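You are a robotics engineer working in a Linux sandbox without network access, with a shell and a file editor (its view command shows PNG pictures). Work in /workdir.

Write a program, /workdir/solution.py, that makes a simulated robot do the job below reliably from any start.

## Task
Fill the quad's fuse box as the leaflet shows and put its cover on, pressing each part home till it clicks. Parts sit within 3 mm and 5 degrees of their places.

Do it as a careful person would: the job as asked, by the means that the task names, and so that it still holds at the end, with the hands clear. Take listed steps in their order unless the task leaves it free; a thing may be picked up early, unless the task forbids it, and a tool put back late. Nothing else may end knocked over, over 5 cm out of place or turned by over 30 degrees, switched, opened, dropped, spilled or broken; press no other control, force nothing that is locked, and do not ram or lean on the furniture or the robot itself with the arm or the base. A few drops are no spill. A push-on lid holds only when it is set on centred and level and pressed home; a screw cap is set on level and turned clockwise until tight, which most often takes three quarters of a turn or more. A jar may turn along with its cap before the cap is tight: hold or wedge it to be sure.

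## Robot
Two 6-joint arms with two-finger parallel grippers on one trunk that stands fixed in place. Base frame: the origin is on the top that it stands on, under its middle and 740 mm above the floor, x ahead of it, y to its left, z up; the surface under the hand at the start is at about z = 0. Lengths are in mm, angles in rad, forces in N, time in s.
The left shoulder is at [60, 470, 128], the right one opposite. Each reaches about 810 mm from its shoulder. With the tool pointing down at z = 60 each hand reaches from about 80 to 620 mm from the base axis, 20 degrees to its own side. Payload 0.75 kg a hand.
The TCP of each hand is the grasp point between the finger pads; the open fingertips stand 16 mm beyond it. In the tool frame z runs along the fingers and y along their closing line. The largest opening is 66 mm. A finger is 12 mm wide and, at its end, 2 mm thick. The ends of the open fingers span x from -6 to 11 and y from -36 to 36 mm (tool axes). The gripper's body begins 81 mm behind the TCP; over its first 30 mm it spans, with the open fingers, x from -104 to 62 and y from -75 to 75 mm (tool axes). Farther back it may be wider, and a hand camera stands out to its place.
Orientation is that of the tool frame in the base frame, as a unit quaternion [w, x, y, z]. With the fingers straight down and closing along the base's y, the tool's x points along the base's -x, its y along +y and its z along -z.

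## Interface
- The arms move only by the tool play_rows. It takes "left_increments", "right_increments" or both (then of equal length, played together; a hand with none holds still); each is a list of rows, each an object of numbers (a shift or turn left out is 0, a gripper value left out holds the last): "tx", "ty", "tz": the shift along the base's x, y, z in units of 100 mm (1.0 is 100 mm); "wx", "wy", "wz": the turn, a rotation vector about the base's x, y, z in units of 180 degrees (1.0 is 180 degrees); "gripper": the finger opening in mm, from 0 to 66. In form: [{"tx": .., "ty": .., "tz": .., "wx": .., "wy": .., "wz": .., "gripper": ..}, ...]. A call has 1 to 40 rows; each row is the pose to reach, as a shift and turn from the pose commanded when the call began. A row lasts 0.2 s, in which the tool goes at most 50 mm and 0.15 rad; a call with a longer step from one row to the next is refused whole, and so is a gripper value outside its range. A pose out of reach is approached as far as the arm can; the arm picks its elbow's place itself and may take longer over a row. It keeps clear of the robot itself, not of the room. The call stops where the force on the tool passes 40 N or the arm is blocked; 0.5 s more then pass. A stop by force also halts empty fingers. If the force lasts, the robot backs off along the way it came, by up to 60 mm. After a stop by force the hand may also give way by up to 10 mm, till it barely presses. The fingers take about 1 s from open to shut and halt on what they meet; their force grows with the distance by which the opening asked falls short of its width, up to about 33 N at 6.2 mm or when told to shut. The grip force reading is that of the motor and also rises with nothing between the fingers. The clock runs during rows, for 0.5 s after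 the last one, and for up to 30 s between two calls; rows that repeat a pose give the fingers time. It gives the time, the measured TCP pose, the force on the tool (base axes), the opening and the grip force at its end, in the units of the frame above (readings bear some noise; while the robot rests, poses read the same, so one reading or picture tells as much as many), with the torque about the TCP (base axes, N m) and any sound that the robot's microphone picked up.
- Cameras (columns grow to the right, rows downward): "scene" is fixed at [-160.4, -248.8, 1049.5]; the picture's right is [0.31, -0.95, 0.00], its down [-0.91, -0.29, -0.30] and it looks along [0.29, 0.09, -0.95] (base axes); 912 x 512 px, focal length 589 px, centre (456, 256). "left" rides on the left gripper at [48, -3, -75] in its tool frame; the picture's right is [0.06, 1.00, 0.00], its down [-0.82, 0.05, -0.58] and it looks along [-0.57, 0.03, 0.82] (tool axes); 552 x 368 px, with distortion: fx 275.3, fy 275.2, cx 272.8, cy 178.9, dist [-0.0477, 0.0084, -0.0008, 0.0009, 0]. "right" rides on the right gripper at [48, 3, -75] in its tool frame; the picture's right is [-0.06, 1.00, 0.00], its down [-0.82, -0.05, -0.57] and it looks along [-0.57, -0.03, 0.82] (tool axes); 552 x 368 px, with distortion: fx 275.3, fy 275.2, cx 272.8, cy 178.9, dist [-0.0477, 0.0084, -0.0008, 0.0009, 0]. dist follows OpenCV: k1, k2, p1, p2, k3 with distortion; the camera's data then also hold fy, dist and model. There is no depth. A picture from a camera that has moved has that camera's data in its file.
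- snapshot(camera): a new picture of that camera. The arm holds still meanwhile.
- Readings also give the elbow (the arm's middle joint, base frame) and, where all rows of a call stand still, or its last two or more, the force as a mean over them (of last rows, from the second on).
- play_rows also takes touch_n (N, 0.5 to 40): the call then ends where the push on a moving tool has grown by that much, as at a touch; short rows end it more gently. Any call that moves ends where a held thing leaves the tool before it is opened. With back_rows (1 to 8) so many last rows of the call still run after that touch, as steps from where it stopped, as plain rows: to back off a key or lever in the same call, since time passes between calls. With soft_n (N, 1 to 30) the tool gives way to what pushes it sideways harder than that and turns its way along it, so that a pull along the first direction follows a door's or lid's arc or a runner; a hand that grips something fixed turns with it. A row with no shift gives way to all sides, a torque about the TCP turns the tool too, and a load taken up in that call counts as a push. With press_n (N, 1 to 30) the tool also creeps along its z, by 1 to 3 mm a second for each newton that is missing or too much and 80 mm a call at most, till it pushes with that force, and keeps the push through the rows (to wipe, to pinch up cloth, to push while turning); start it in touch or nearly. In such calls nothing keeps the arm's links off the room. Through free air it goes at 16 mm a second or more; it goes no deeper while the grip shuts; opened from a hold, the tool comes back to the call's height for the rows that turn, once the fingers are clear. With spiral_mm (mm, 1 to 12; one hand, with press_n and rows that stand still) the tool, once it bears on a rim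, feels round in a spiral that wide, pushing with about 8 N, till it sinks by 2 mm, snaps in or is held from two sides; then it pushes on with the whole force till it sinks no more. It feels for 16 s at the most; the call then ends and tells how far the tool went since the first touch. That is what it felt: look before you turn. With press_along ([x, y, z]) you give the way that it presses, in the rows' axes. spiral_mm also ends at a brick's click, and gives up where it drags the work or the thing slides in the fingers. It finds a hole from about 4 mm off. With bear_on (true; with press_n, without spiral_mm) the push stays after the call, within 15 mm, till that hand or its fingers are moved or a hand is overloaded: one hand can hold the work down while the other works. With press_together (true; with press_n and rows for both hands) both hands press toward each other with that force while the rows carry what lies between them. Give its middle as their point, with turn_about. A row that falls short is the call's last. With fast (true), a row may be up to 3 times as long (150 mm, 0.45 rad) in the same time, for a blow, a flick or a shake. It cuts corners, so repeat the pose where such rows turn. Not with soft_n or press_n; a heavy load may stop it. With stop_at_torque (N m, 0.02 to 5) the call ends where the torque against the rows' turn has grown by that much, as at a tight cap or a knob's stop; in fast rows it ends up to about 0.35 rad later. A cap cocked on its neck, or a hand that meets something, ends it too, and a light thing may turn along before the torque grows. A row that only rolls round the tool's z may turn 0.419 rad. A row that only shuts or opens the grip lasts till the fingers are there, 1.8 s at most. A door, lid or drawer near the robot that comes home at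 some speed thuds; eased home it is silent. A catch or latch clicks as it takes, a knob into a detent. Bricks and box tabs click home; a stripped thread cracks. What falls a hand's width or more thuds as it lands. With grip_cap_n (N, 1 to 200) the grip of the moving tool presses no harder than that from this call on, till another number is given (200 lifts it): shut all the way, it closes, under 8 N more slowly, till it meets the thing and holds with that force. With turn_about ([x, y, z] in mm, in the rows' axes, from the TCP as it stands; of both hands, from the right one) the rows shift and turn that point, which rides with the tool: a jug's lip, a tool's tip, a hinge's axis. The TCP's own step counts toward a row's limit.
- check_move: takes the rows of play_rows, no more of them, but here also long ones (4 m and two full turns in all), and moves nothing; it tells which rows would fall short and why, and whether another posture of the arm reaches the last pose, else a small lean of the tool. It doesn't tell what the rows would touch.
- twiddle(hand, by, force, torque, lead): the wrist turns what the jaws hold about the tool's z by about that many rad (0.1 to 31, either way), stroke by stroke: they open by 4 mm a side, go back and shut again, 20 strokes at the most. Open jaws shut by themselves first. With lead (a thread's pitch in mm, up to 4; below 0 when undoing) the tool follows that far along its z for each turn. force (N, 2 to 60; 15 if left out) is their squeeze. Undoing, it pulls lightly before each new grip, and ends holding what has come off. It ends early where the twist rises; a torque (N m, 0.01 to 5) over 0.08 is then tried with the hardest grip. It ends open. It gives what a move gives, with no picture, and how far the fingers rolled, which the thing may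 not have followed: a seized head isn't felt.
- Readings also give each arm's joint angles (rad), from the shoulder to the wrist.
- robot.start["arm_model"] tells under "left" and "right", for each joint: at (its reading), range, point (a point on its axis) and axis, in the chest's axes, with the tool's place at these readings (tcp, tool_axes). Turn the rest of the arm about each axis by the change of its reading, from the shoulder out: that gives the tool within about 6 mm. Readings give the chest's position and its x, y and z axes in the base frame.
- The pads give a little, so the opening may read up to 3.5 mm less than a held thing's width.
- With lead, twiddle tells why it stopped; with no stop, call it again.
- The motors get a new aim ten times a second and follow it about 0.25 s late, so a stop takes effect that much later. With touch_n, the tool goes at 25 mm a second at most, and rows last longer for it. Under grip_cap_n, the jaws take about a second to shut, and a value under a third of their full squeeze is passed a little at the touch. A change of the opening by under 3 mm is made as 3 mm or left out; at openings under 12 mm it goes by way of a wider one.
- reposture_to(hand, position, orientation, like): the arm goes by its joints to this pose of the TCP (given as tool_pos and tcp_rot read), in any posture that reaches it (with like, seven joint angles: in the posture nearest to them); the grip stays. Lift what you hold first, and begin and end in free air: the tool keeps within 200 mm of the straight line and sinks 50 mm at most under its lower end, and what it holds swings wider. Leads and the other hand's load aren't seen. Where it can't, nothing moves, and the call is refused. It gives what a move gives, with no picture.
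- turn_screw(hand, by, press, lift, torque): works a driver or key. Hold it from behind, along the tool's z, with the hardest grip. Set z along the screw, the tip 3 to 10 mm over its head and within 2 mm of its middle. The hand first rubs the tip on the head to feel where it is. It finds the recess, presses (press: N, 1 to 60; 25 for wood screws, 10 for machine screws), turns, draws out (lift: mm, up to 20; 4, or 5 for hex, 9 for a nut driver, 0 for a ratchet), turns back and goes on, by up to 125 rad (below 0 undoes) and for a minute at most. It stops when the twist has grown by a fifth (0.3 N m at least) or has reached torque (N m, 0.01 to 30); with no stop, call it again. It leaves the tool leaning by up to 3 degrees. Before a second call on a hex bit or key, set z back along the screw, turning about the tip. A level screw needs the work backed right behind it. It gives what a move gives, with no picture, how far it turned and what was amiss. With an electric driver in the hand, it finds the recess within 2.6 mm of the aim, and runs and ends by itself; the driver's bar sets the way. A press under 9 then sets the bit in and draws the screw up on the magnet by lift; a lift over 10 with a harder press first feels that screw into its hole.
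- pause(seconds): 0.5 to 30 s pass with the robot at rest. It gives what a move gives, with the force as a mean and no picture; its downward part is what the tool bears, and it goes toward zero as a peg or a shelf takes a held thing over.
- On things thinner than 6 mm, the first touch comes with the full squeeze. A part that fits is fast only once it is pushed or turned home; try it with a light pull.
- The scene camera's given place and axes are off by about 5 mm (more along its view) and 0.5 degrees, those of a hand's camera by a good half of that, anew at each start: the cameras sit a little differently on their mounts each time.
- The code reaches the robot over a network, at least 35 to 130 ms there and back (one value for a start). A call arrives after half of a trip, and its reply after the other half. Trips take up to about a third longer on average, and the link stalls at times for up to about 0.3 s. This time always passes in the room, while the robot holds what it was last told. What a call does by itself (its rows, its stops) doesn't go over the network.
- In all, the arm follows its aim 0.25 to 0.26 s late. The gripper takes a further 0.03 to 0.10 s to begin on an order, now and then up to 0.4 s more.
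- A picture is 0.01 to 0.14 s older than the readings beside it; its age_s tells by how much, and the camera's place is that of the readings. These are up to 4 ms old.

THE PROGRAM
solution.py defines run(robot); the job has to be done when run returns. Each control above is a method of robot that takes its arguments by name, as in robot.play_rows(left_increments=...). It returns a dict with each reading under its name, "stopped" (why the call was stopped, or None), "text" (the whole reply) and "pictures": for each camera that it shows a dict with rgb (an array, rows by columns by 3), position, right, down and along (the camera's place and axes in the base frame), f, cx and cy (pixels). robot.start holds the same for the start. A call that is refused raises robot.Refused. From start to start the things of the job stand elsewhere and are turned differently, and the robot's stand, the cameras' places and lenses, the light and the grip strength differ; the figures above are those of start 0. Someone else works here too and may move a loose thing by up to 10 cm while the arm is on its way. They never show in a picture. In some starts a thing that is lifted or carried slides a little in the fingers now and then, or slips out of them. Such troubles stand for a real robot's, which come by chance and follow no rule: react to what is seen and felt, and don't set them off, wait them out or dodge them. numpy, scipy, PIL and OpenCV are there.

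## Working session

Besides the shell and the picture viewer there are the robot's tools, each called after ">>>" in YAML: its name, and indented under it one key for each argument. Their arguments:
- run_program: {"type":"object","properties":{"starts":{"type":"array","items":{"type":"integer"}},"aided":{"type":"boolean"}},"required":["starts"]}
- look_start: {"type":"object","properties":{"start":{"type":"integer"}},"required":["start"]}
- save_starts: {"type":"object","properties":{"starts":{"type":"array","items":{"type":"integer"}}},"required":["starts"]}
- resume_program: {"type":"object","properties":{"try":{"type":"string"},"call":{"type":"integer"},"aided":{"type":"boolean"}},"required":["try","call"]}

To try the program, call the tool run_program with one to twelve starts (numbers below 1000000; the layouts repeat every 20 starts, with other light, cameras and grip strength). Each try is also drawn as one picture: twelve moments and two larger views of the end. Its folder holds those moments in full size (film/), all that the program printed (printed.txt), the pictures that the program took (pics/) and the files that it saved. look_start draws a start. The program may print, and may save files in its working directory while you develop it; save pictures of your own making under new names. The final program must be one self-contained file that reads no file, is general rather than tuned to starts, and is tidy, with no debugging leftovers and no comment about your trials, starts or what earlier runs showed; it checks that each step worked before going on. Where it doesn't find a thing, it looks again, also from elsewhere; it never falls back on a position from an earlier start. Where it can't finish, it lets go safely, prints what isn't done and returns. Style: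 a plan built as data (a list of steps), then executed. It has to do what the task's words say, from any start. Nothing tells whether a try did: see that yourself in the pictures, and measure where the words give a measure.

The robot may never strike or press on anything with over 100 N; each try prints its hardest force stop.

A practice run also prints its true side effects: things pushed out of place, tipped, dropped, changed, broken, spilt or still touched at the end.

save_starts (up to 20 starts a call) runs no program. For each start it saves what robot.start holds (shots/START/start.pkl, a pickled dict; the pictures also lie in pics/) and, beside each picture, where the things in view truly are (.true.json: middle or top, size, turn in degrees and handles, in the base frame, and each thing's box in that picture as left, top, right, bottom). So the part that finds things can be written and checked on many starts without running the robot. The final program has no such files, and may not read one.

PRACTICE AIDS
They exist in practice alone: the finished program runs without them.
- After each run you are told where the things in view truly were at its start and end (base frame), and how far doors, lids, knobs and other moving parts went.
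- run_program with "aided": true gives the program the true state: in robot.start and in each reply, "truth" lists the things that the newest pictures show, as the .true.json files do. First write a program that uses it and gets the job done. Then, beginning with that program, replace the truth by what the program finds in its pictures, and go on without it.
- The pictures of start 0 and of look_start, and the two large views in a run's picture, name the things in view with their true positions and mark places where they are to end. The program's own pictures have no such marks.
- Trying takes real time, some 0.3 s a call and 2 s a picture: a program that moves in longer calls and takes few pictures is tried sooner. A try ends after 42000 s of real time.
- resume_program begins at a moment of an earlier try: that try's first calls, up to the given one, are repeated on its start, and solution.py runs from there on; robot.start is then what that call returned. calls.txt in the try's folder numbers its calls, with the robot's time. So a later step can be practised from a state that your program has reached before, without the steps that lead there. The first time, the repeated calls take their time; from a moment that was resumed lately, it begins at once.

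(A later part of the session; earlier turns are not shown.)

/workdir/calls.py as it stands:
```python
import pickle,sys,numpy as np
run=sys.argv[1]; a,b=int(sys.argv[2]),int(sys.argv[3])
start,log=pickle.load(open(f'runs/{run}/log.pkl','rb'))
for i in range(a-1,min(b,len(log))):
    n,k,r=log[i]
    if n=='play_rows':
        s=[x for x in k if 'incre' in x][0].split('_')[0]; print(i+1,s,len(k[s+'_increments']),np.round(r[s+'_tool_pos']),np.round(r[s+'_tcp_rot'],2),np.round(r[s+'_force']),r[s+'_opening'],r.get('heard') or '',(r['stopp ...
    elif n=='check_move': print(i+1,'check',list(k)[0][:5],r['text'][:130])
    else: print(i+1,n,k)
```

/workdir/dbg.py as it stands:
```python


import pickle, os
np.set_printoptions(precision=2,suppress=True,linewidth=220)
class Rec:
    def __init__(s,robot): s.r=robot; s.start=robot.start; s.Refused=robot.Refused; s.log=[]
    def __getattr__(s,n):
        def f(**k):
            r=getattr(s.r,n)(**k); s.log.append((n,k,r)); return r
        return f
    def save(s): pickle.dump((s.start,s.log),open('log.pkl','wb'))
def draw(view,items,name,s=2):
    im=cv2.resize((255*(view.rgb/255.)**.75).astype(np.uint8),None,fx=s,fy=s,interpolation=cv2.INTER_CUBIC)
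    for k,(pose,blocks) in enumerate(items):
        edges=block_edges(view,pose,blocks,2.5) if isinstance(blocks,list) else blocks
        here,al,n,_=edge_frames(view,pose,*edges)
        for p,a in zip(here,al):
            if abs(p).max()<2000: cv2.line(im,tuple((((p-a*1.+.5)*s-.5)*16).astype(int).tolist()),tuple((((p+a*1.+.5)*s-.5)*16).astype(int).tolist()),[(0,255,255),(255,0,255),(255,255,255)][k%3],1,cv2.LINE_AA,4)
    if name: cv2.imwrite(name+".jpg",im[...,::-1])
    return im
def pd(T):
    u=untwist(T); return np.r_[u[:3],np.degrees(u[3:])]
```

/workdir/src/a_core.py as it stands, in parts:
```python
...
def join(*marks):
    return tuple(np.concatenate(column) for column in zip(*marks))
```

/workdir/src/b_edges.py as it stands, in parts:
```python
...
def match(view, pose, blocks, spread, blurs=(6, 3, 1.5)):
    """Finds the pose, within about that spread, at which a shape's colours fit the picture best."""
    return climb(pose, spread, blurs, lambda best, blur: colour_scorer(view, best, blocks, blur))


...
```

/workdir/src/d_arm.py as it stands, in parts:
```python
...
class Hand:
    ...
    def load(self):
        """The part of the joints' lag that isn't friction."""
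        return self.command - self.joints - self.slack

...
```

```bash
cd /workdir; awk '$1>=116 && $1<=180' runs/017_start31/notes.txt | cut -c1-150 | tail -42; python calls.py 017_start31 143 162 | cut -c1-170
```

```text
117 see fuse rack m 1.93 w 4 [ 1.8 -2.8 -1.7 -0.8 0.6 -0.5]
120 see fuse rack m 1.92 w 4 [0.8 0.3 0.3 0. 0. 0. ]
122 see fuse rack m 1.92 w 4 [ 0.5 0.2 -0.1 -0. -0. 0.1]
128 feel green fuse s 0.81 n27 [ 0.1 0.9 0.7 0.2 -0.1 0.5] 28.2
128 lifted [ 9.3 318.5] h 42.8 [-0.6 0.3 0.3] [-1. 0. -2.] ([282.0, 170.0, 86.0], 0, -90.0)
132 feel green fuse s 0.80 S n27 [0.1 0.9 0.7 0.4 0.1 0.6] 28.2
132 see fuse box m 1.44 w 4 [-2.5 -9.4 6.4 1.2 -0.2 -0.6]
132 hover [2.6 9.5] h 54.1 [-1.1 0.3 0.4] [ 3. -7. 1.] ([282.0, -152.0, 102.0], 0, -90.0)
134 feel green fuse s 0.78 S n27 [ 0.1 0.8 0.8 0.1 -0.1 0.6] 28.2
134 see fuse box m 1.46 w 4 [ 0.8 -9.5 2.4 2.6 -1.1 -0.8]
134 hover [-1. 11.7] h 38.4 [-2.8 1.2 1.4] [-4. 9. -2.] ([278.0, -161.0, 89.0], 1, -90.0)
138 feel green fuse s 0.78 S n27 [ 0.1 0.9 0.8 0.2 -0. 0.7] 28.2
138 see fuse box m 1.53 w 4 [ 0. 5.5 -3.3 -0.5 0.6 0.3]
138 hover [-2.5 5.5] h 26.4 [ 0.1 -0.6 0. ] [-2. 2. -3.] ([276.0, -161.0, 73.0], 4, -91.0)
142 feel green fuse s 0.76 n27 [-0.1 -1.3 -0.8 0.7 -0.4 1.5] 28.2
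142 see fuse box m 1.66 w 1 [ 1.1 14.3 -10.5 -3.3 1.1 1.1]
142 hover [-23.2 47.3] h 10.7 [ 2.9 -2.8 0.6] [ 7. -22. -2.] ([254.0, -102.0, 51.0], 2, -91.0)
143 sink [0. 0.] [-33.9 106.8] h -16.6 [ 2. -1.9 -2.8] [ 2. -5. -1.] ([240.0, -47.0, 27.0], 28, -97.0)
144 feel green fuse s 0.67 n343 [ 0.7 -5.2 2.3 -25.5 -2.5 0.4] 28.2
145 relaxed [-15.3 0.1] h 37.6 [-26.4 -0.2 -13.7] [-4. 7. -2.] ([263.0, -142.0, 76.0], 30, -106.0)
145 fault it doesn't click
149 fault stopped in row 9 (left hand): the force on the tool passed its limit at 47 N (the readings are from after the stop); the commanded pose is n
157 feel green fuse s 0.56 n125 [ 0.3 -4.7 8.3 -39.8 -2. 0.8] 27.9
157 see fuse box m 1.51 w 4 [-0.9 -0.4 3.5 0.2 -0.8 0. ]
157 hover [-22.4 68.7] h 50.3 [-16. -0.5 0.7] [ 1. -2. -2.] ([255.0, -83.0, 89.0], 73, -84.0)
160 fault stopped in row 15 (left hand): the force on the tool passed its limit at 45 N (the readings are from after the stop); the commanded pose is 
168 feel green fuse s 0.63 n125 [ 1. -4.9 9.9 -40.4 -1.7 1. ] 28.2
168 see fuse box m 1.69 w 4 [ 3.4 -0.9 2.3 0. -0.4 0.3]
168 hover [-40.9 122.7] h 13.4 [-0.5 0.5 0.2] [ 3. -7. 1.] ([236.0, -33.0, 51.0], 71, -84.0)
171 fault stopped in row 3 (left hand): the force on the tool passed its limit at 43 N (the readings are from after the stop); the commanded pose is n
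178 fault stopped in row 8 (left hand): the force on the tool passed its limit at 51 N (the readings are from after the stop); the commanded pose is n
143 left 4 [243. -38.  42.] [ 0.16  0.7   0.67 -0.18] [ 3. -5. -1.] 28.2  
144 snapshot {'camera': 'left'}
145 left 4 [ 268. -133.   91.] [ 0.16  0.75  0.61 -0.21] [-4.  7. -2.] 28.2  
146 left 4 [ 269. -130.   94.] [ 0.15  0.75  0.61 -0.21] [ 3. -6. -2.] 28.2  
147 left 6 [ 264. -104.  106.] [ 0.14  0.74  0.63 -0.19] [ 3. -6.  0.] 28.2  
148 left 11 [189. 128.  44.] [ 0.04  0.6   0.8  -0.04] [ 3. -3. -1.] 28.2  
149 left 22 [146. 242.  17.] [ 0.08  0.64  0.76 -0.06] [-1.  3.  0.] 27.9  stopped in row 9 (left hand): the force on the tool passed its limit at 47 N (the readings are 
150 left 4 [146. 241.  26.] [ 0.08  0.64  0.76 -0.06] [-1.  0. -4.] 27.9  
151 left 6 [147. 240.  71.] [ 0.08  0.64  0.76 -0.06] [ 0.  0. -3.] 27.9  
152 left 19 [260. -82. 109.] [ 0.    0.68  0.73 -0.05] [-2.  6. -1.] 27.9  
153 left 5 [262. -84.  86.] [-0.01  0.69  0.72 -0.05] [-0. -1.  1.] 27.9  
154 left 9 [262. -85. 102.] [ 0.    0.69  0.72 -0.05] [ 2. -4. -0.] 27.9  
155 left 8 [262. -83.  73.] [-0.01  0.69  0.72 -0.05] [-0.  2. -1.] 27.9  
156 left 9 [258. -75. 100.] [ 0.01  0.69  0.72 -0.05] [ 1. -2. -2.] 27.9  
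157 snapshot {'camera': 'left'}
158 left 10 [233. -15.  60.] [-0.08  0.68  0.73  0.03] [-1.  0.  0.] 27.9  
159 left 16 [210.  50.  27.] [-0.1   0.69  0.72  0.04] [ 2. -4. -0.] 27.9  
160 left 26 [144. 234.  16.] [-0.03  0.7   0.71  0.02] [-1.  3.  0.] 28.2  stopped in row 15 (left hand): the force on the tool passed its limit at 45 N (the readings are
161 left 4 [145. 233.  26.] [-0.04  0.7   0.71  0.02] [-0. -0. -4.] 28.2  
162 left 6 [145. 232.  70.] [-0.04  0.7   0.71  0.02] [ 0.  1. -3.] 28.2  
```

```bash
cd /workdir; awk '$1>=358' runs/017_start26/notes.txt | cut -c1-130 | head -24; python calls.py 017_start26 360 380 | cut -c1-170
```

```text
362 see relay rack m 1.54 w 4 [ 0.9 -0.3 0.3 0. 0. -0.1]
368 see relay rack m 1.54 w 4 [ 0.2 -0.1 -0.1 -0.1 0.1 -0. ]
375 fault the fingers didn't close on it
378 fault stopped in row 17 (right hand): the force on the tool passed its limit at 84 N (the readings are from after the stop); t
385 see relay rack m 1.57 w 4 [-0.6 1.2 0.9 0.2 -0.1 0.2]
392 see relay rack m 1.51 w 4 [ 0.9 -1.1 -0.9 -0.2 -0.1 -0.3]
398 see relay rack m 1.53 w 4 [ 0.2 -0.3 0.2 -0. -0.1 0. ]
405 fault the fingers didn't close on it
409 see relay rack m -1.00 w 4 [0. 0. 0. 0. 0. 0.]
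409 see relay rack m -1.00 w 18 [0. 0. 0. 0. 0. 0.]
409 fault the relay rack isn't where it was seen
411 survey relay rack None None [(0.64, 92, -311)]
413 survey relay rack right (220, 250, 15) []
415 survey relay rack right (300, 450, 15) []
418 survey relay rack left (220, 50, 0) [(0.75, 100, -296)]
427 fault the rows must be a list of 1 to 40 entries
360 right 3 [  93. -358.   96.] [ 0.05 -0.67  0.73  0.1 ] [ 0. -1.  2.] 41.8  
361 right 3 [  93. -358.   96.] [ 0.05 -0.67  0.73  0.1 ] [-1. -2.  2.] 41.8  
362 snapshot {'camera': 'right'}
363 right 6 [  93. -358.   96.] [ 0.05 -0.67  0.73  0.1 ] [-1. -2.  1.] 41.8  
364 right 6 [  92. -358.   96.] [ 0.05 -0.67  0.73  0.1 ] [-1. -2.  1.] 41.8  
365 right 6 [  92. -358.   96.] [ 0.05 -0.67  0.73  0.1 ] [-0. -2.  2.] 41.8  
366 right 6 [  92. -358.   96.] [ 0.05 -0.67  0.73  0.1 ] [ 0. -1.  1.] 41.8  
367 right 6 [  93. -358.   96.] [ 0.05 -0.67  0.73  0.1 ] [-0. -2.  1.] 41.8  
368 snapshot {'camera': 'right'}
369 right 7 [  93. -358.   96.] [ 0.05 -0.67  0.73  0.1 ] [-0. -2.  2.] 41.8  
370 right 7 [  99. -361.  122.] [-0.06  0.71 -0.7  -0.1 ] [ 0.  2. -3.] 41.8  
371 right 9 [  89. -347.  188.] [-0.05  0.72 -0.68 -0.14] [-1. -2. -2.] 41.8  
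372 right 16 [  22. -314.  308.] [ 0.04  0.72 -0.66 -0.18] [ 0. -2. -3.] 41.8  
373 right 29 [ -66. -131.  464.] [-0.03 -0.69  0.7   0.19] [ 1. -5. -6.] 41.8  
374 right 1 [ -67. -128.  460.] [-0.03 -0.69  0.7   0.18] [ 1. -3. -4.] 0.0  
375 right 1 [ -68. -128.  460.] [-0.03 -0.69  0.7   0.18] [-0.  1.  3.] 41.1  
376 check right every row is in reach
377 right 21 [ -68. -128.  460.] [-0.04 -0.69  0.7   0.18] [0. 1. 1.] 41.1  
378 right 21 [-120. -318.   20.] [ 0.12  0.77 -0.62 -0.04] [0. 1. 5.] 41.1  stopped in row 17 (right hand): the force on the tool passed its limit at 84 N (the readings a
379 right 4 [-119. -319.   33.] [ 0.12  0.77 -0.62 -0.04] [-1.  0. -4.] 41.1  
380 right 6 [-119. -318.   77.] [ 0.12  0.77 -0.63 -0.04] [-0.  2. -3.] 41.1  
```

```bash
cd /workdir; python - <<'E'
import pickle,numpy as np,re,glob,collections
def extra(r): return ' | '.join(l for l in r['text'].split('\n') if not re.match(r'(t:|left_|right_|chest|(left|right) joints allow)',l))
for run,a,b in (('017_start31',128,143),('017_start26',350,366)):
    start,log=pickle.load(open(f'runs/{run}/log.pkl','rb'))
    for i in range(a-1,b):
        n,k,r=log[i]
        if n=='play_rows':
            s=list(k)[0].split('_')[0]; row=k[s+'_increments'][-1]
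            print(i+1,np.round([row[x]*100 for x in('tx','ty','tz')],1),np.round(r[s+'_tool_pos']),np.round(r[s+'_joint angles'],2),extra(r)[:260])
        elif n=='check_move': print(i+1,r['text'][:100])
C=collections.Counter()
for f in glob.glob('runs/01[5-7]*/log.pkl'):
    for n,k,r in pickle.load(open(f,'rb'))[1]:
        if n=='play_rows':
            C[re.sub(r'[-\d.]+','#',extra(r))[:200]]+=1
            for key in r:
                if not re.match('t$|left_|right_|chest|truth|text|pictures|stopped',key): C['KEY '+key]+=1
for k,v in C.most_common(): print(v,k)
E
```

```text
129 [  -9.  -325.6   12.8] [ 279. -154.  122.] [ 1.16  0.9   0.    0.59  0.25  1.19 -0.41] 
130 [ 9.   8.9 20.6] [ 286. -148.  119.] [ 1.15  0.87  0.    0.64  0.24  1.17 -0.42] 
131 [-3.9 -0.7  0.3] [ 285. -148.  119.] [ 1.16  0.87  0.    0.64  0.24  1.17 -0.42] 
133 [ -2.6 -11.2 -37.3] [ 281. -157.  106.] [ 1.17  0.95  0.    0.54  0.22  1.21 -0.4 ] 
135 [ -3.8  -0.7 -18.2] [ 278. -158.   92.] [ 1.18  1.    0.    0.46  0.18  1.26 -0.4 ] 
136 [-1.5  1.2 -8.4] [ 276. -157.   81.] [ 1.19  1.01  0.    0.47  0.18  1.26 -0.4 ] 
137 [ 5.3 -1.1 35.8] [ 279. -158.   90.] [ 1.18  1.    0.    0.46  0.19  1.26 -0.4 ] 
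139 [ -0.8   4.4 -36.1] [ 278. -154.   68.] [ 1.18  0.98  0.    0.58  0.2   1.18 -0.41] 
140 [-3.9 16.4  7.2] [ 274. -137.   68.] [ 1.18  0.87  0.    0.79  0.2   1.09 -0.44] 
141 [-19.5  44.1  -5.3] [257. -98.  68.] [ 1.18  0.65  0.    1.22  0.22  0.85 -0.48] 
143 [-10.9  53.4 -25.7] [243. -38.  42.] [ 1.14  0.49  0.    1.59  0.38  0.66 -0.72] 
350 [ 0.1 -0.9 45.2] [ 129. -131.  113.] [ 1.31 -0.1   0.    2.11  0.14  0.91 -0.2 ] 
351 right hand would fall short: row 2 (row 2: the arm would meet the robot's body; short by 61.0 mm and
352 every row is in reach
353 [ -33.6 -234.7   -3.4] [  99. -362.  123.] [ 0.96 -0.97  0.    2.63  0.16  1.35 -0.51] 
354 [ -3.3   0.1 -22.4] [  96. -362.  108.] [ 1.   -0.97  0.    2.68  0.14  1.29 -0.48] right hand out of reach, approached as far as the arm can: row 2 (row 2: the arm would meet the robot's body; short by 4.0 mm and 0.0 rad)
356 [-1.   1.9 -3. ] [  95. -361.  103.] [ 0.96 -0.97  0.    2.7   0.18  1.27 -0.56] 
357 [ -2.9   8.6 -24.6] [  93. -357.   98.] [ 1.   -0.96  0.    2.72  0.18  1.23 -0.52] right hand out of reach, approached as far as the arm can: row 2 (row 2: the arm would meet the robot's body; short by 5.0 mm and 0.0 rad)
358 [ -1.6   3.5 -17.7] [  93. -358.   97.] [ 1.   -0.96  0.    2.72  0.18  1.23 -0.52] right hand out of reach, approached as far as the arm can: row 1 (row 1: the arm would meet the robot's body; short by 5.0 mm and 0.0 rad)
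359 [ -2.2   2.2 -16.5] [  93. -358.   97.] [ 1.   -0.96  0.    2.72  0.18  1.23 -0.52] right hand out of reach, approached as far as the arm can: row 1 (row 1: the arm would meet the robot's body; short by 5.0 mm and 0.0 rad)
360 [ -2.9   0.3 -15.7] [  93. -358.   96.] [ 1.   -0.96  0.    2.72  0.18  1.23 -0.52] right hand out of reach, approached as far as the arm can: row 1 (row 1: the arm would meet the robot's body; short by 4.0 mm and 0.0 rad)
361 [ -3.1  -1.5 -14.6] [  93. -358.   96.] [ 1.   -0.96  0.    2.72  0.17  1.23 -0.52] right hand out of reach, approached as far as the arm can: row 1 (row 1: the arm would meet the robot's body; short by 4.0 mm and 0.0 rad)
363 [ -7.3  -8.2 -29. ] [  93. -358.   96.] [ 1.   -0.96  0.    2.72  0.17  1.23 -0.52] right hand out of reach, approached as far as the arm can: row 2 (row 2: the arm would meet the robot's body; short by 9.0 mm and 0.0 rad)
364 [ -5.  -15.9 -21.5] [  92. -358.   96.] [ 1.   -0.96  0.    2.72  0.17  1.23 -0.52] right hand out of reach, approached as far as the arm can: row 2 (row 2: the arm would meet the robot's body; short by 7.0 mm and 0.0 rad)
365 [ -1.6 -20.3 -12.5] [  92. -358.   96.] [ 1.   -0.96  0.    2.72  0.17  1.23 -0.52] right hand out of reach, approached as far as the arm can: row 2 (row 2: the arm would meet the robot's body; short by 7.0 mm and 0.017 rad)
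366 [  2.6 -21.6  -2.7] [  92. -358.   96.] [ 1.   -0.96  0.    2.73  0.17  1.23 -0.52] right hand out of reach, approached as far as the arm can: row 2 (row 2: the arm would meet the robot's body; short by 7.0 mm and 0.017 rad)
4598 
2881 KEY left joints allow a turn about the tool's z of
1923 KEY right joints allow a turn about the tool's z of
98 heard: snap
98 KEY heard
59 KEY stops so far
50 KEY right hand out of reach, approached as far as the arm can
36 stops so far: #, the hardest at # N
26 right hand out of reach, approached as far as the arm can: row # (row #: the arm would meet the robot's body; short by # mm and # rad)
18 KEY left hand out of reach, approached as far as the arm can
15 left hand out of reach, approached as far as the arm can: row # (row #: joint # at its end (# is at the shoulder); short by # mm and # rad)
12 right hand out of reach, approached as far as the arm can: row # (row #: the arm would meet the robot's body; short by # mm and # rad) | stops so far: #, the hardest at # N
7 right hand out of reach, approached as far as the arm can: row # (row #: joint # at its end (# is at the shoulder); short by # mm and # rad)
5 right hand out of reach, approached as far as the arm can: row # (row #: joint # at its end (# is at the shoulder); short by # mm and # rad) | stops so far: #, the hardest at # N
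3 stops so far: #, the hardest at # N | stopped in row # (left hand): the force on the tool passed its limit at # N (the readings are from after the stop); the commanded pose is now the measured one
1 stops so far: #, the hardest at # N | stopped in row # (right hand): the force on the tool passed its limit at # N (the readings are from after the stop); the commanded pose is now the measured one
1 left hand out of reach, approached as far as the arm can: row # (row #: the arm would meet the robot's body; short by # mm and # rad) | stops so far: #, the hardest at # N | stopped in row # (left han
1 left hand out of reach, approached as far as the arm can: row # (row #: the arm is stretched; short by # mm and # rad) | stops so far: #, the hardest at # N
1 left hand out of reach, approached as far as the arm can: row # (row #: the arm is stretched; short by # mm and # rad)
```

```bash
cd /workdir; awk '$1>=168 && $1<=204' runs/017_start32/notes.txt | cut -c1-150 | grep -v " see "; echo;  awk '$1>=408 && $1<=446' runs/017_start34/notes.txt | cut -c1-150; echo; awk '$1>=405 && $1<=424' runs/017_start36/notes.txt | cut -c1-150
```

```text
168 sink [0. 0.] [-1.8 0.1] h 13.4 [-0.1 0.1 -0.3] [-2. 4. 4.] ([278.0, -152.0, 50.0], 4, -91.0)
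169 sink [0. 0.] [-1.5 -0.4] h 13.3 [-0.2 0.2 -0.1] [-5. 9. 8.] ([278.0, -152.0, 50.0], 4, -90.0)
170 sink [0. 0.] [-0.6 -0.7] h 13.4 [-0. 0.1 0.2] [-5. 7. 7.] ([279.0, -153.0, 50.0], 4, -90.0)
171 sink [0. 0.] [-0.5 -0.2] h 13.3 [-0.2 0.1 0.1] [ 2. -7. 5.] ([279.0, -152.0, 50.0], 4, -90.0)
172 sink [0. 0.] [-0.5 -0.3] h 13.3 [-0.2 0.1 0.1] [-5. 9. 11.] ([279.0, -152.0, 50.0], 4, -90.0)
173 sink [0. 0.] [-0.4 -0.3] h 13.3 [0.1 0.1 0. ] [-4. 7. 11.] ([279.0, -152.0, 50.0], 4, -90.0)
174 sink [0. 1.] [-0.5 2.1] h 11.7 [-0. -0.1 -0.2] [ 1. -7. 6.] ([279.0, -150.0, 49.0], 4, -90.0)
175 sink [0. 1.] [-0.9 2. ] h 6.3 [ 0.5 0.2 -0.1] [-4. 5. 7.] ([279.0, -150.0, 43.0], 3, -90.0)
176 feel green fuse s 0.57 n125 [ 0.3 1.6 -2.4 21.8 0.1 -0.1] 28.1
177 sink [-0.6 4.3] [-5. -0.7] h -2.6 [-0.1 -0.3 -1.9] [ 8. -26. -3.] ([279.0, -149.0, 41.0], 9, -90.0)
178 sink [-2.8 1.8] [-5.3 -0.7] h -2.6 [-0.6 0.1 -0.5] [ 9. -32. -4.] ([279.0, -149.0, 41.0], 9, -90.0)
179 sink [-4.1 0.5] [-5.3 -0.3] h -2.4 [0.1 0.1 0.2] [ 7. -32. -7.] ([278.0, -149.0, 41.0], 8, -90.0)
180 sink [-4.7 0.1] [-5.5 -0.4] h -2.3 [-0.3 0.1 0.2] [ 4. -24. 9.] ([278.0, -149.0, 41.0], 8, -90.0)
181 sink [-5.1 -0.1] [-5.4 -0.2] h -2.3 [0.1 0.1 0. ] [ 2. -21. 6.] ([278.0, -149.0, 41.0], 8, -90.0)
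182 sink [-5.2 -0.2] [-5.5 -0.3] h -2.4 [-0.3 0.2 -0.1] [ 4. -27. 11.] ([278.0, -149.0, 41.0], 8, -90.0)
183 sink [-5.4 -0.2] [-5.4 -0.2] h -2.3 [-0.1 0.1 0.1] [ 1. -18. 11.] ([278.0, -149.0, 41.0], 8, -90.0)
184 sink [-5.4 -0.2] [-5.4 -0.3] h -2.3 [ 0.1 -0.1 -0. ] [ 0. -15. 14.] ([278.0, -149.0, 41.0], 8, -90.0)
185 sink [-5.4 -0.3] [-5.5 -0.4] h -2.4 [-0.1 -0.1 -0.3] [ 2. -18. 17.] ([278.0, -149.0, 41.0], 8, -90.0)
186 sink [-5.4 -0.3] [-5.6 -0.4] h -2.4 [-0.2 -0.2 0. ] [ 2. -18. 22.] ([278.0, -149.0, 41.0], 8, -90.0)
187 sink [-5.5 -0.4] [-5.5 -0.3] h -2.4 [ 0.1 -0.1 0.1] [ -0. -17. 17.] ([278.0, -149.0, 41.0], 7, -90.0)
188 sink [-5.5 -0.3] [-5.7 -0.3] h -2.5 [-0.2 0.3 -0. ] [ -1. -13. 21.] ([278.0, -149.0, 41.0], 7, -90.0)
189 sink [-5.6 -0.3] [-5.5 -0.4] h -2.6 [ 0. 0. -0.] [ 0. -15. 24.] ([278.0, -149.0, 41.0], 7, -90.0)
190 sink [-5.6 -0.3] [-5.7 -0.6] h -2.7 [-0.2 -0.1 -0. ] [ 1. -13. 31.] ([278.0, -149.0, 41.0], 7, -90.0)
191 sink [-5.6 -0.5] [-5.7 -0.5] h -2.8 [-0. 0. 0.2] [ 0. -15. 26.] ([278.0, -149.0, 41.0], 7, -90.0)
192 sink [-5.7 -0.5] [-5.8 -0.6] h -3.1 [-0.3 0.3 0.1] [-2. -8. 27.] ([278.0, -149.0, 41.0], 7, -90.0)
193 sink [-5.7 -0.5] [-5.6 -0.5] h -3.1 [0.2 0. 0.2] [ -1. -12. 28.] ([278.0, -149.0, 41.0], 6, -90.0)
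194 sink [-5.7 -0.5] [-5.6 -0.4] h -3.5 [-0. -0.1 -0.1] [ -1. -11. 32.] ([278.0, -149.0, 41.0], 6, -90.0)
195 sink [-5.6 -0.5] [-6.1 -0.5] h -3.7 [-0.1 0.2 0.1] [ -0. -16. 32.] ([278.0, -150.0, 41.0], 6, -90.0)
196 sink [-5.9 -0.5] [-5.7 0.3] h -5.8 [ 0.2 -0.2 0.2] [ 1. -19. 31.] ([278.0, -150.0, 40.0], 6, -90.0)
197 relaxed [-5. -0.5] h -6.3 [ 0.2 0.3 -1.7] [-1. 14. -3.] ([279.0, -150.0, 40.0], 3, -91.0)
197 fault it doesn't click
203 feel green fuse s 0.68 n125 [-0. -1. 3.5 17.5 -0. 0.6] 28.1
203 hover [3.6 0.6] h 68.9 [-5.1 -0.7 1.5] [-2. 6. -0.] ([282.0, -151.0, 106.0], 3, -89.0)

409 feel cover s 1.03 n8 [ 0.1 0.7 2. -0.2 -0.4 -0. ] 49.3
409 see fuse box m 1.76 w 4 [ 0.7 -1.3 -0.6 0.3 -0.4 -0.2]
409 hover [-0.4 2. ] h 66.3 [-0.5 0.5 0.5] [1. 1. 0.] ([279.0, -149.0, 106.0], 1, -89.0)
411 shifted s 0.98 [ 0.1 0.5 -0. ] [-0.1 0.1 -0.2]
411 see fuse box m 1.64 w 4 [-0.6 0.8 0.1 -0.1 -0. -0.1]
411 hover [ 0.5 -2.5] h 47.4 [-0.3 -0.2 0.1] [-1. 2. 2.] ([279.0, -153.0, 87.0], 0, -90.0)
413 shifted s 0.97 [ 0.1 0.2 -0.2] [ 0.2 0.1 -0.1]
413 see fuse box m 1.65 w 4 [-0.8 0.4 0.5 -0.2 0.3 0.2]
413 hover [ 1.4 -1.1] h 28.9 [ 0.3 -0.2 -0.5] [0. 0. 2.] ([280.0, -153.0, 69.0], 0, -91.0)
416 shifted s 0.97 [ 0.1 0.5 -0. ] [-0.1 0.1 -0.2]
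416 see fuse box m 1.65 w 1 [-0.2 0.6 -0.2 0.1 -0. 0.1]
416 hover [ 0.2 -0.2] h 21.5 [0. 0.1 0.1] [ 2. 2. -2.] ([279.0, -152.0, 61.0], 1, -90.0)
417 sink [0. 0.] [ 0.3 -0.9] h 20.8 [-0.1 -0.2 0.1] [1. 1. 1.] ([279.0, -152.0, 60.0], 1, -90.0)
418 sink [0. 0.] [-1.2 0.4] h 20.3 [-0.1 -0.2 0.1] [-2. -3. -1.] ([277.0, -151.0, 60.0], 1, -90.0)
419 sink [0. 0.] [ 0. -0.2] h 20.3 [-0.2 -0.1 0.1] [-2. -3. -1.] ([279.0, -151.0, 60.0], 1, -90.0)
420 sink [0. 0.] [ 1.1 -0.8] h 17.4 [-0.1 0.5 -0.4] [ 0. -0. 1.] ([280.0, -152.0, 57.0], 1, -91.0)
421 sink [0. 0.] [-0.5 0.7] h 15.5 [ 0. -0.1 -0. ] [ 3. 5. -0.] ([278.0, -151.0, 55.0], 0, -90.0)
422 sink [0. 0.] [-0.4 0.6] h 15.6 [ 0. -0.1 0.2] [ 3. 5. -1.] ([278.0, -151.0, 55.0], 0, -90.0)
423 sink [0. 0.] [-0.7 0.9] h 14.1 [0.5 0.2 0.1] [0. 3. 3.] ([278.0, -151.0, 54.0], 1, -90.0)
424 sink [0. 0.] [-0.3 0.8] h 14.3 [ 0. -0.4 0.2] [-1. -1. 0.] ([278.0, -151.0, 54.0], 0, -90.0)
425 sink [0. 0.] [-0.5 0.5] h 13.7 [-0.2 0.1 0.1] [-2. 0. 1.] ([278.0, -151.0, 53.0], 1, -90.0)
426 shifted s 0.95 [ 0.1 0.6 -0.2] [1.6 0.1 0. ]
427 fault it caught on the box's edge
433 feel cover s 0.99 S n8 [ 0.1 1. 2. 1.2 -0.4 -0. ] 49.3
433 see fuse box m 1.74 w 4 [ 1.6 -1.7 0.1 -0.1 -0.4 -0.3]
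433 hover [-1. 2.8] h 65.3 [0.7 0.4 0.2] [-0. 1. 2.] ([278.0, -148.0, 105.0], 1, -90.0)
435 shifted s 0.97 [0. 0.7 0. ] [ 0.7 0. -0.1]
435 see fuse box m 1.64 w 4 [-0.4 1. -0.7 0.3 0.2 0.1]
435 hover [-0.7 0.2] h 46.9 [-0.1 -0.2 -0.4] [-0. 1. 1.] ([278.0, -150.0, 86.0], 1, -90.0)
437 shifted s 0.91 [ 0.1 0.6 -0.1] [ 0.8 0.1 -0.1]
437 see fuse box m 1.67 w 4 [-0.2 0.7 0.7 0.7 -0.9 0.2]
437 hover [ 0. -0.4] h 30.2 [-1. 0.9 -0.1] [0. 2. 1.] ([279.0, -151.0, 70.0], 1, -90.0)
439 shifted s 0.96 [ 0.1 0.3 -0.3] [ 1.2 0.1 -0. ]
439 fault it moved in the fingers
445 feel cover s 1.00 n8 [ 0.1 1.3 1.9 1.1 -0.4 -0.1] 49.3
445 see fuse box m 1.75 w 4 [ 0.6 -1.3 -0.6 -0.6 0.8 -0.1]
445 hover [-2.2 1.3] h 65.1 [ 1.3 -0.5 -0.1] [-2. -3. -1.] ([276.0, -150.0, 104.0], 2, -90.0)

405 feel cover s 0.98 n8 [-0. -1.8 0.6 1. -0.1 0.6] 49.0
405 lifted [ 44.3 -234.9] h 49.8 [ 0.3 -1.5 -2.8] [ 0. -0. -4.] ([320.0, -385.0, 86.0], 0, -93.0)
409 feel cover s 0.96 S n8 [-0.1 -1.9 0.7 0.8 -0.1 0.6] 49.0
409 see fuse box m 1.79 w 4 [-0.4 0.5 -0.2 0.1 0.4 0.1]
409 hover [ 0.5 -0.6] h 65.7 [-0.3 -0.4 0.1] [ 3. 5. -0.] ([279.0, -151.0, 106.0], 1, -90.0)
411 shifted s 0.97 [0. 0.3 0. ] [-0.1 -0. -0.1]
411 see fuse box m 1.79 w 4 [ 0.7 -0.6 0.2 -0.2 -0.5 -0.3]
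411 hover [-1. -0.9] h 46.1 [0.3 0.4 0.2] [-0. 2. 2.] ([278.0, -152.0, 87.0], 1, -90.0)
413 shifted s 0.99 [0. 0.2 0.1] [-0.1 0. -0.1]
413 see fuse box m 1.81 w 4 [-0.3 -0.3 0. 0.1 0.3 0. ]
413 hover [-0.6 0.5] h 30.4 [0.3 0. 0.2] [1. 1. 1.] ([278.0, -151.0, 70.0], 1, -90.0)
415 shifted s 0.97 [ 0. -0.9 -0.2] [-1. 0. -0.4]
415 fault it moved in the fingers
421 feel cover s 0.93 S n8 [-0. -2.1 0.7 1. -0.1 0.6] 49.0
421 see fuse box m 1.78 w 4 [-0.1 1.3 -0.6 0.2 0.1 0.2]
421 hover [-0.1 -0.7] h 65.3 [-0.1 -0.1 -0.4] [1. 1. 1.] ([279.0, -151.0, 105.0], 1, -90.0)
423 shifted s 0.99 [0. 0.3 0. ] [-0.1 0. -0.2]
423 see fuse box m 1.77 w 4 [ 0.2 -0.9 -0.3 0.1 -0.1 -0.2]
423 hover [-1.4 0.7] h 46.9 [-0.2 0.3 0.4] [0. 1. 1.] ([278.0, -150.0, 86.0], 1, -90.0)
```

```bash
cd /workdir && wc -l src/*.py && cat build.sh && cat src/a_core.py src/d_arm.py
```

```text
  147 src/a_core.py
  263 src/b_edges.py
  218 src/c_shapes.py
  176 src/d_arm.py
  122 src/e_things.py
  399 src/f_job.py
 1325 total
cd /workdir; if [ "$1" = final ]; then cat src/[a-z]_*.py | grep -v 'self\.note(' > solution.py; else cat src/[a-z]_*.py dbg.py dev.py $1 > solution.py; fi; python -m py_compile solution.py
import copy
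import itertools
from collections import namedtuple

import cv2
import numpy as np
from scipy import optimize, special
from scipy.spatial.transform import Rotation


# ---------------------------------------------------------------- frames

def frame(rot=None, pos=(0, 0, 0)):
    out = np.eye(4)
    if rot is not None:
        out[:3, :3] = rot
    out[:3, 3] = pos
    return out


def shift(x=0.0, y=0.0, z=0.0):
    return frame(None, (x, y, z))


def turn(axis, degrees):
    return frame(Rotation.from_euler(axis, degrees, degrees=True).as_matrix())


def inv(pose):
    return frame(pose[:3, :3].T, -pose[:3, :3].T @ pose[:3, 3])


def place(pose, points):
    return np.asarray(points, float) @ pose[:3, :3].T + pose[:3, 3]


def twist(vector):
    """The frame for a shift (first three, mm) and a rotation vector (last three)."""
    return frame(Rotation.from_rotvec(vector[3:]).as_matrix(), vector[:3])


def untwist(pose):
    return np.r_[pose[:3, 3], Rotation.from_matrix(pose[:3, :3]).as_rotvec()]


def blend(pose, other, share):
    return pose @ twist(share * untwist(inv(pose) @ other))


def grid_of(*axes):
    """All offsets on a grid; each axis is given as its reach and its step."""
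    values = [np.arange(-int(reach / step), int(reach / step) + 1) * float(step) for reach, step in axes]
    return np.stack(np.meshgrid(*values, indexing="ij"), -1).reshape(-1, len(axes))


def reading_pose(reply, side):
    w, x, y, z = reply[side + "_tcp_rot"]
    return frame(Rotation.from_quat([x, y, z, w]).as_matrix(), reply[side + "_tool_pos"])


# ---------------------------------------------------------------- pictures

class View:
    """One picture with its lens, the place of its camera as read, and a mask of what to ignore."""

    def __init__(self, picture):
        self.rgb = np.asarray(picture["rgb"], np.float32)
        self.height, self.width = self.rgb.shape[:2]
        self.focal = np.array([picture["f"], picture.get("fy", picture["f"])], float)
        self.centre = np.array([picture["cx"], picture["cy"]], float)
        self.dist = np.array(picture.get("dist", np.zeros(5)), float)
        u, _, vt = np.linalg.svd(np.array([picture["right"], picture["down"], picture["along"]], float).T)
        self.pose = frame(u @ vt, picture["position"])
        self.mask = np.zeros((self.height, self.width), np.float32)

    def without(self, mask):
        other = copy.copy(self)
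        other.mask = np.maximum(self.mask, mask)
        return other

    def pixels(self, points):
        """Where points of the camera's frame lie in the picture."""
        depth = np.maximum(points[..., 2], 1e-3)
        x, y = np.clip(points[..., 0] / depth, -1.6, 1.6), np.clip(points[..., 1] / depth, -1.6, 1.6)
        k1, k2, p1, p2, k3 = self.dist[:5]
        r2 = x * x + y * y
        gain = 1 + r2 * (k1 + r2 * (k2 + r2 * k3))
        bent = np.stack([x * gain + 2 * p1 * x * y + p2 * (r2 + 2 * x * x),
                         y * gain + 2 * p2 * x * y + p1 * (r2 + 2 * y * y)], -1)
        return bent * self.focal + self.centre

    def project(self, pose, points):
        return self.pixels(place(pose, points))

    def rays(self, pixels):
        """Directions in the camera's frame, with a depth of one."""
        pixels = np.asarray(pixels, float)
        rays = np.concatenate([(pixels - self.centre) / self.focal, np.ones(pixels.shape[:-1] + (1,))], -1)
        for _ in range(8):
            rays[..., :2] += (pixels - self.pixels(rays)) / self.focal
        return rays

    def inside(self, pixels, margin=0):
        return ((pixels >= margin) & (pixels <= np.array([self.width, self.height]) - 1 - margin)).all(-1)


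def sample(image, pixels, border=cv2.BORDER_REPLICATE):
    """The image's values at fractional pixels, for any shape of pixel array."""
    flat = np.asarray(pixels, np.float32).reshape(-1, 2)
    count = len(flat)
    grid = np.zeros((-(-max(count, 1) // 1024) * 1024, 2), np.float32)
    grid[:count] = flat
    values = cv2.remap(image, grid.reshape(-1, 1024, 2), None, cv2.INTER_LINEAR, borderMode=border)
    return values.reshape((-1,) + image.shape[2:])[:count].reshape(np.shape(pixels)[:-1] + image.shape[2:])


def vertex(before, peak, after):
    """The offset of a parabola's top from the middle one of three values."""
    bend = np.minimum(before - 2 * peak + after, -1e-9)
    return np.clip(0.5 * (before - after) / bend, -0.5, 0.5)


def fit_pose(view, pose, marks, prior, spread, scale):
    """Moves a thing's pose (in the camera's frame) till its points lie on their marks.

    marks holds the points, the pixels where they were seen, the direction along which each was
    measured and its weight. Returns the pose and the misfits in pixels.
    """
    points, seen, normals, weights = marks
    stiffness = np.diag(1 / np.asarray(spread, float))

    def misfit(candidate):
        return ((view.project(candidate, points) - seen) * normals).sum(-1)

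    steps = np.diag([1e-2] * 3 + [1e-4] * 3)
    for _ in range(6):
        error = misfit(pose)
        slope = np.stack([(misfit(pose @ twist(step)) - error) / step.sum() for step in steps], 1)
        trust = np.sqrt(weights) / (1 + (error / scale) ** 2) / max(0.5 * scale, 0.35)
        system = np.vstack([slope * trust[:, None], stiffness])
        wanted = -np.r_[error * trust, stiffness @ untwist(inv(prior) @ pose)]
        pose = pose @ twist(np.linalg.lstsq(system, wanted, rcond=None)[0])
    return pose, misfit(pose)


def join(*marks):
    return tuple(np.concatenate(column) for column in zip(*marks))


# ---------------------------------------------------------------- the arms

class Stuck(Exception):
    """A step didn't work out."""


class Slipped(Stuck):
    """The part has left the fingers."""


class Lost(Stuck):
    """A thing isn't where it was thought to be."""

    def __init__(self, thing):
        super().__init__(f"the {thing.name} isn't where it was seen")
        self.thing = thing


def between(start, goal):
    """The shift and the turn, in the base's axes, that lead from one pose to another."""
    return np.r_[goal[:3, 3] - start[:3, 3], Rotation.from_matrix(goal[:3, :3] @ start[:3, :3].T).as_rotvec()]


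def advanced(pose, way):
    return frame(Rotation.from_rotvec(way[3:]).as_matrix() @ pose[:3, :3], pose[:3, 3] + way[:3])


def row_of(way):
    return dict(zip(("tx", "ty", "tz", "wx", "wy", "wz"), (way / np.repeat([100, np.pi], 3)).tolist()))


class Hand:
    """One arm, steered in joint space so that the friction's dead band can be allowed for.

    All poses are in the frame of the readings; `tips` is where the hand's camera sees the
    fingertips, in the tool's frame, so that fingers and things share the camera's errors.
    """

    GIVE = np.array([2.5, 2.5, 2.0, 3.0, 3.0, 3.0]) / 1e6  # rad for each N mm on a joint

    def __init__(self, robot, side):
        self.robot, self.side, start = robot, side, robot.start
        model = start["arm_model"][side]
        chest = frame(np.array(start["chest axes"]).T, start["chest position"])
        self.used = [i for i, axis in enumerate(model["axis"]) if np.linalg.norm(axis) > 0.5]
        axes = np.array(model["axis"])[self.used] @ chest[:3, :3].T
        self.axes = axes / np.linalg.norm(axes, axis=1, keepdims=True)
        self.pivots = place(chest, np.array(model["point"])[self.used])
        self.zero = np.array(model["at"])[self.used]
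        self.rest = chest @ frame(Rotation.from_matrix(np.array(model["tool_axes"]).T).as_matrix(), model["tcp"])
        self.shoulder = self.pivots[1]
        self.outward = np.sign(self.shoulder[1])
        self.take(start)
        self.command, self.slack = self.joints, np.zeros(6)
        view = View(start["pictures"][side])
        self.mount, self.looks = inv(view.pose) @ self.pose, 0
        self.seen_tips = find_fingers(view, self.mount @ TIP, self.opening)[0]
        self.sounds, self.least_opening, self.touching = [], 0.0, False

    @property
    def tips(self):
        return inv(self.mount) @ self.seen_tips

    def take(self, reply):
        self.reply = reply
        self.pose = reading_pose(reply, self.side)
        self.opening = reply[self.side + "_opening"]
        self.force = np.array(reply.get(self.side + "_mean force", reply[self.side + "_force"]), float)
        self.joints = self.solve(self.pose, np.array(reply[self.side + "_joint angles"])[self.used])

    def chain(self, joints):
        """The tool's pose at these joint angles and its Jacobian."""
        pose, lines = np.eye(4), []
        turns = Rotation.from_rotvec(self.axes * (joints - self.zero)[:, None]).as_matrix()
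        for axis, pivot, rot in zip(self.axes, self.pivots, turns):
            lines.append((pose[:3, :3] @ axis, place(pose, pivot)))
            pose = pose @ frame(rot, pivot - rot @ pivot)
        pose = pose @ self.rest
        axes, pivots = np.array(lines).transpose(1, 0, 2)
        return pose, np.c_[np.cross(axes, pose[:3, 3] - pivots), axes].T

    def solve(self, pose, joints):
        scale = np.repeat([1, 200], 3)
        for _ in range(30):
            now, jacobian = self.chain(joints)
            error, jacobian = between(now, pose) * scale, jacobian * scale[:, None]
            if np.abs(error).max() < 0.005:
                break
            step = np.linalg.solve(jacobian.T @ jacobian + 4 * np.eye(6), jacobian.T @ error)
            joints = joints + step / max(1, np.abs(step).max() / 0.3)
        return joints

    def reaches(self, *poses):
        origin = self.chain(self.command)[0]
        rows = [row_of(between(origin, pose)) for pose in poses]
        return "would fall short" not in self.robot.check_move(**{self.side + "_increments": rows})["text"]

    def band(self, joints):
        """How far friction keeps each joint behind its command."""
        wrist = place(self.chain(joints)[0], (0, 0, -150))
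        reach = np.linalg.norm((wrist - self.shoulder)[:2])
        return np.array([2.6, 4 + 0.029 * reach, 6, 2, 2.5, 3.5]) / 1000

    def play(self, commands, grip=None):
        """Plays joint commands as rows; a stop is a fault unless a touch is expected."""
        origin, rows, last = self.chain(self.command)[0], [], np.zeros(6)
        for command in commands:
            goal = between(origin, self.chain(command)[0])
            count = int(max(np.linalg.norm((goal - last)[:3]) / 48, np.linalg.norm((goal - last)[3:]) / 0.14)) + 1
            rows += [row_of(last + part * (goal - last)) for part in np.arange(1, count + 1) / count]
            last = goal
        if grip is not None:
            rows[0]["gripper"] = float(grip)
        self.take(self.robot.play_rows(**{self.side + "_increments": rows}))
        self.command, stopped = commands[-1], self.reply["stopped"]
        self.sounds += [self.reply["heard"]] if self.reply.get("heard") else []
        if stopped:
            self.command, self.slack = self.joints, np.zeros(6)
        if self.opening < self.least_opening:
            self.least_opening = 0.0
            raise Slipped("it slipped out of the fingers")
        if stopped and not self.touching:
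            raise Stuck(stopped)

    @property
    def load(self):
        """The part of the joints' lag that isn't friction."""
        return self.command - self.joints - self.slack

    def follow(self, poses, grip=None, push=(0, 0, 0)):
        """Takes the tool through these poses, each joint led by its dead band, adding a push in N."""
        joints, commands = self.joints, []
        load = self.load + self.GIVE * (self.chain(joints)[1][:3].T @ push)
        for pose in poses:
            goal = self.solve(pose, joints)
            moving = ((goal - joints) * self.slack > 0) | (np.abs(goal - joints) > 0.0008)
            self.slack = np.where(moving, np.sign(goal - joints) * self.band(goal), self.slack)
            joints = np.where(moving, goal, joints)
            commands.append(joints + self.slack + load)
        self.play(commands, grip)

    def move(self, goal, grip=None, pace=35.0):
        """A straight move that eases in and out."""
        start, way = self.pose, between(self.pose, goal)
        count = min(30, int(np.ceil(1.5 * max(np.linalg.norm(way[:3]) / pace, np.linalg.norm(way[3:]) / 0.11))) + 1)
        parts = np.arange(1, count + 1) / count
        self.follow([advanced(start, way * part ** 2 * (3 - 2 * part)) for part in parts], grip)

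    def settle(self, goal, within, below=1.5, tries=5):
        """Moves to the goal till the fingertips are that near to it, sideways and in height."""
        for _ in range(tries):
            self.move(goal, pace=15)
            miss = (self.pose @ self.tips - goal @ self.tips)[:3, 3]
            if np.linalg.norm(miss[:2]) < within and abs(miss[2]) < below:
                break

    def relax(self, load):
        """Stays in place and stops pushing; load is what the joints bore in free air."""
        self.slack = np.zeros(6)
        self.play([self.joints + load] * 2)

    def grip(self, opening):
        self.least_opening = 0.0
        self.play([self.command], opening)

    def look(self):
        """Takes a picture; the tool's place in the camera's frame is the mean over all of them."""
        view = View(self.robot.snapshot(camera=self.side)["pictures"][self.side])
        self.looks += 1
        self.mount = blend(self.mount, inv(view.pose) @ self.pose, 1 / self.looks)
        return view

    def fingers(self, view):
        return finger_mask(view, self.seen_tips, self.opening)
```

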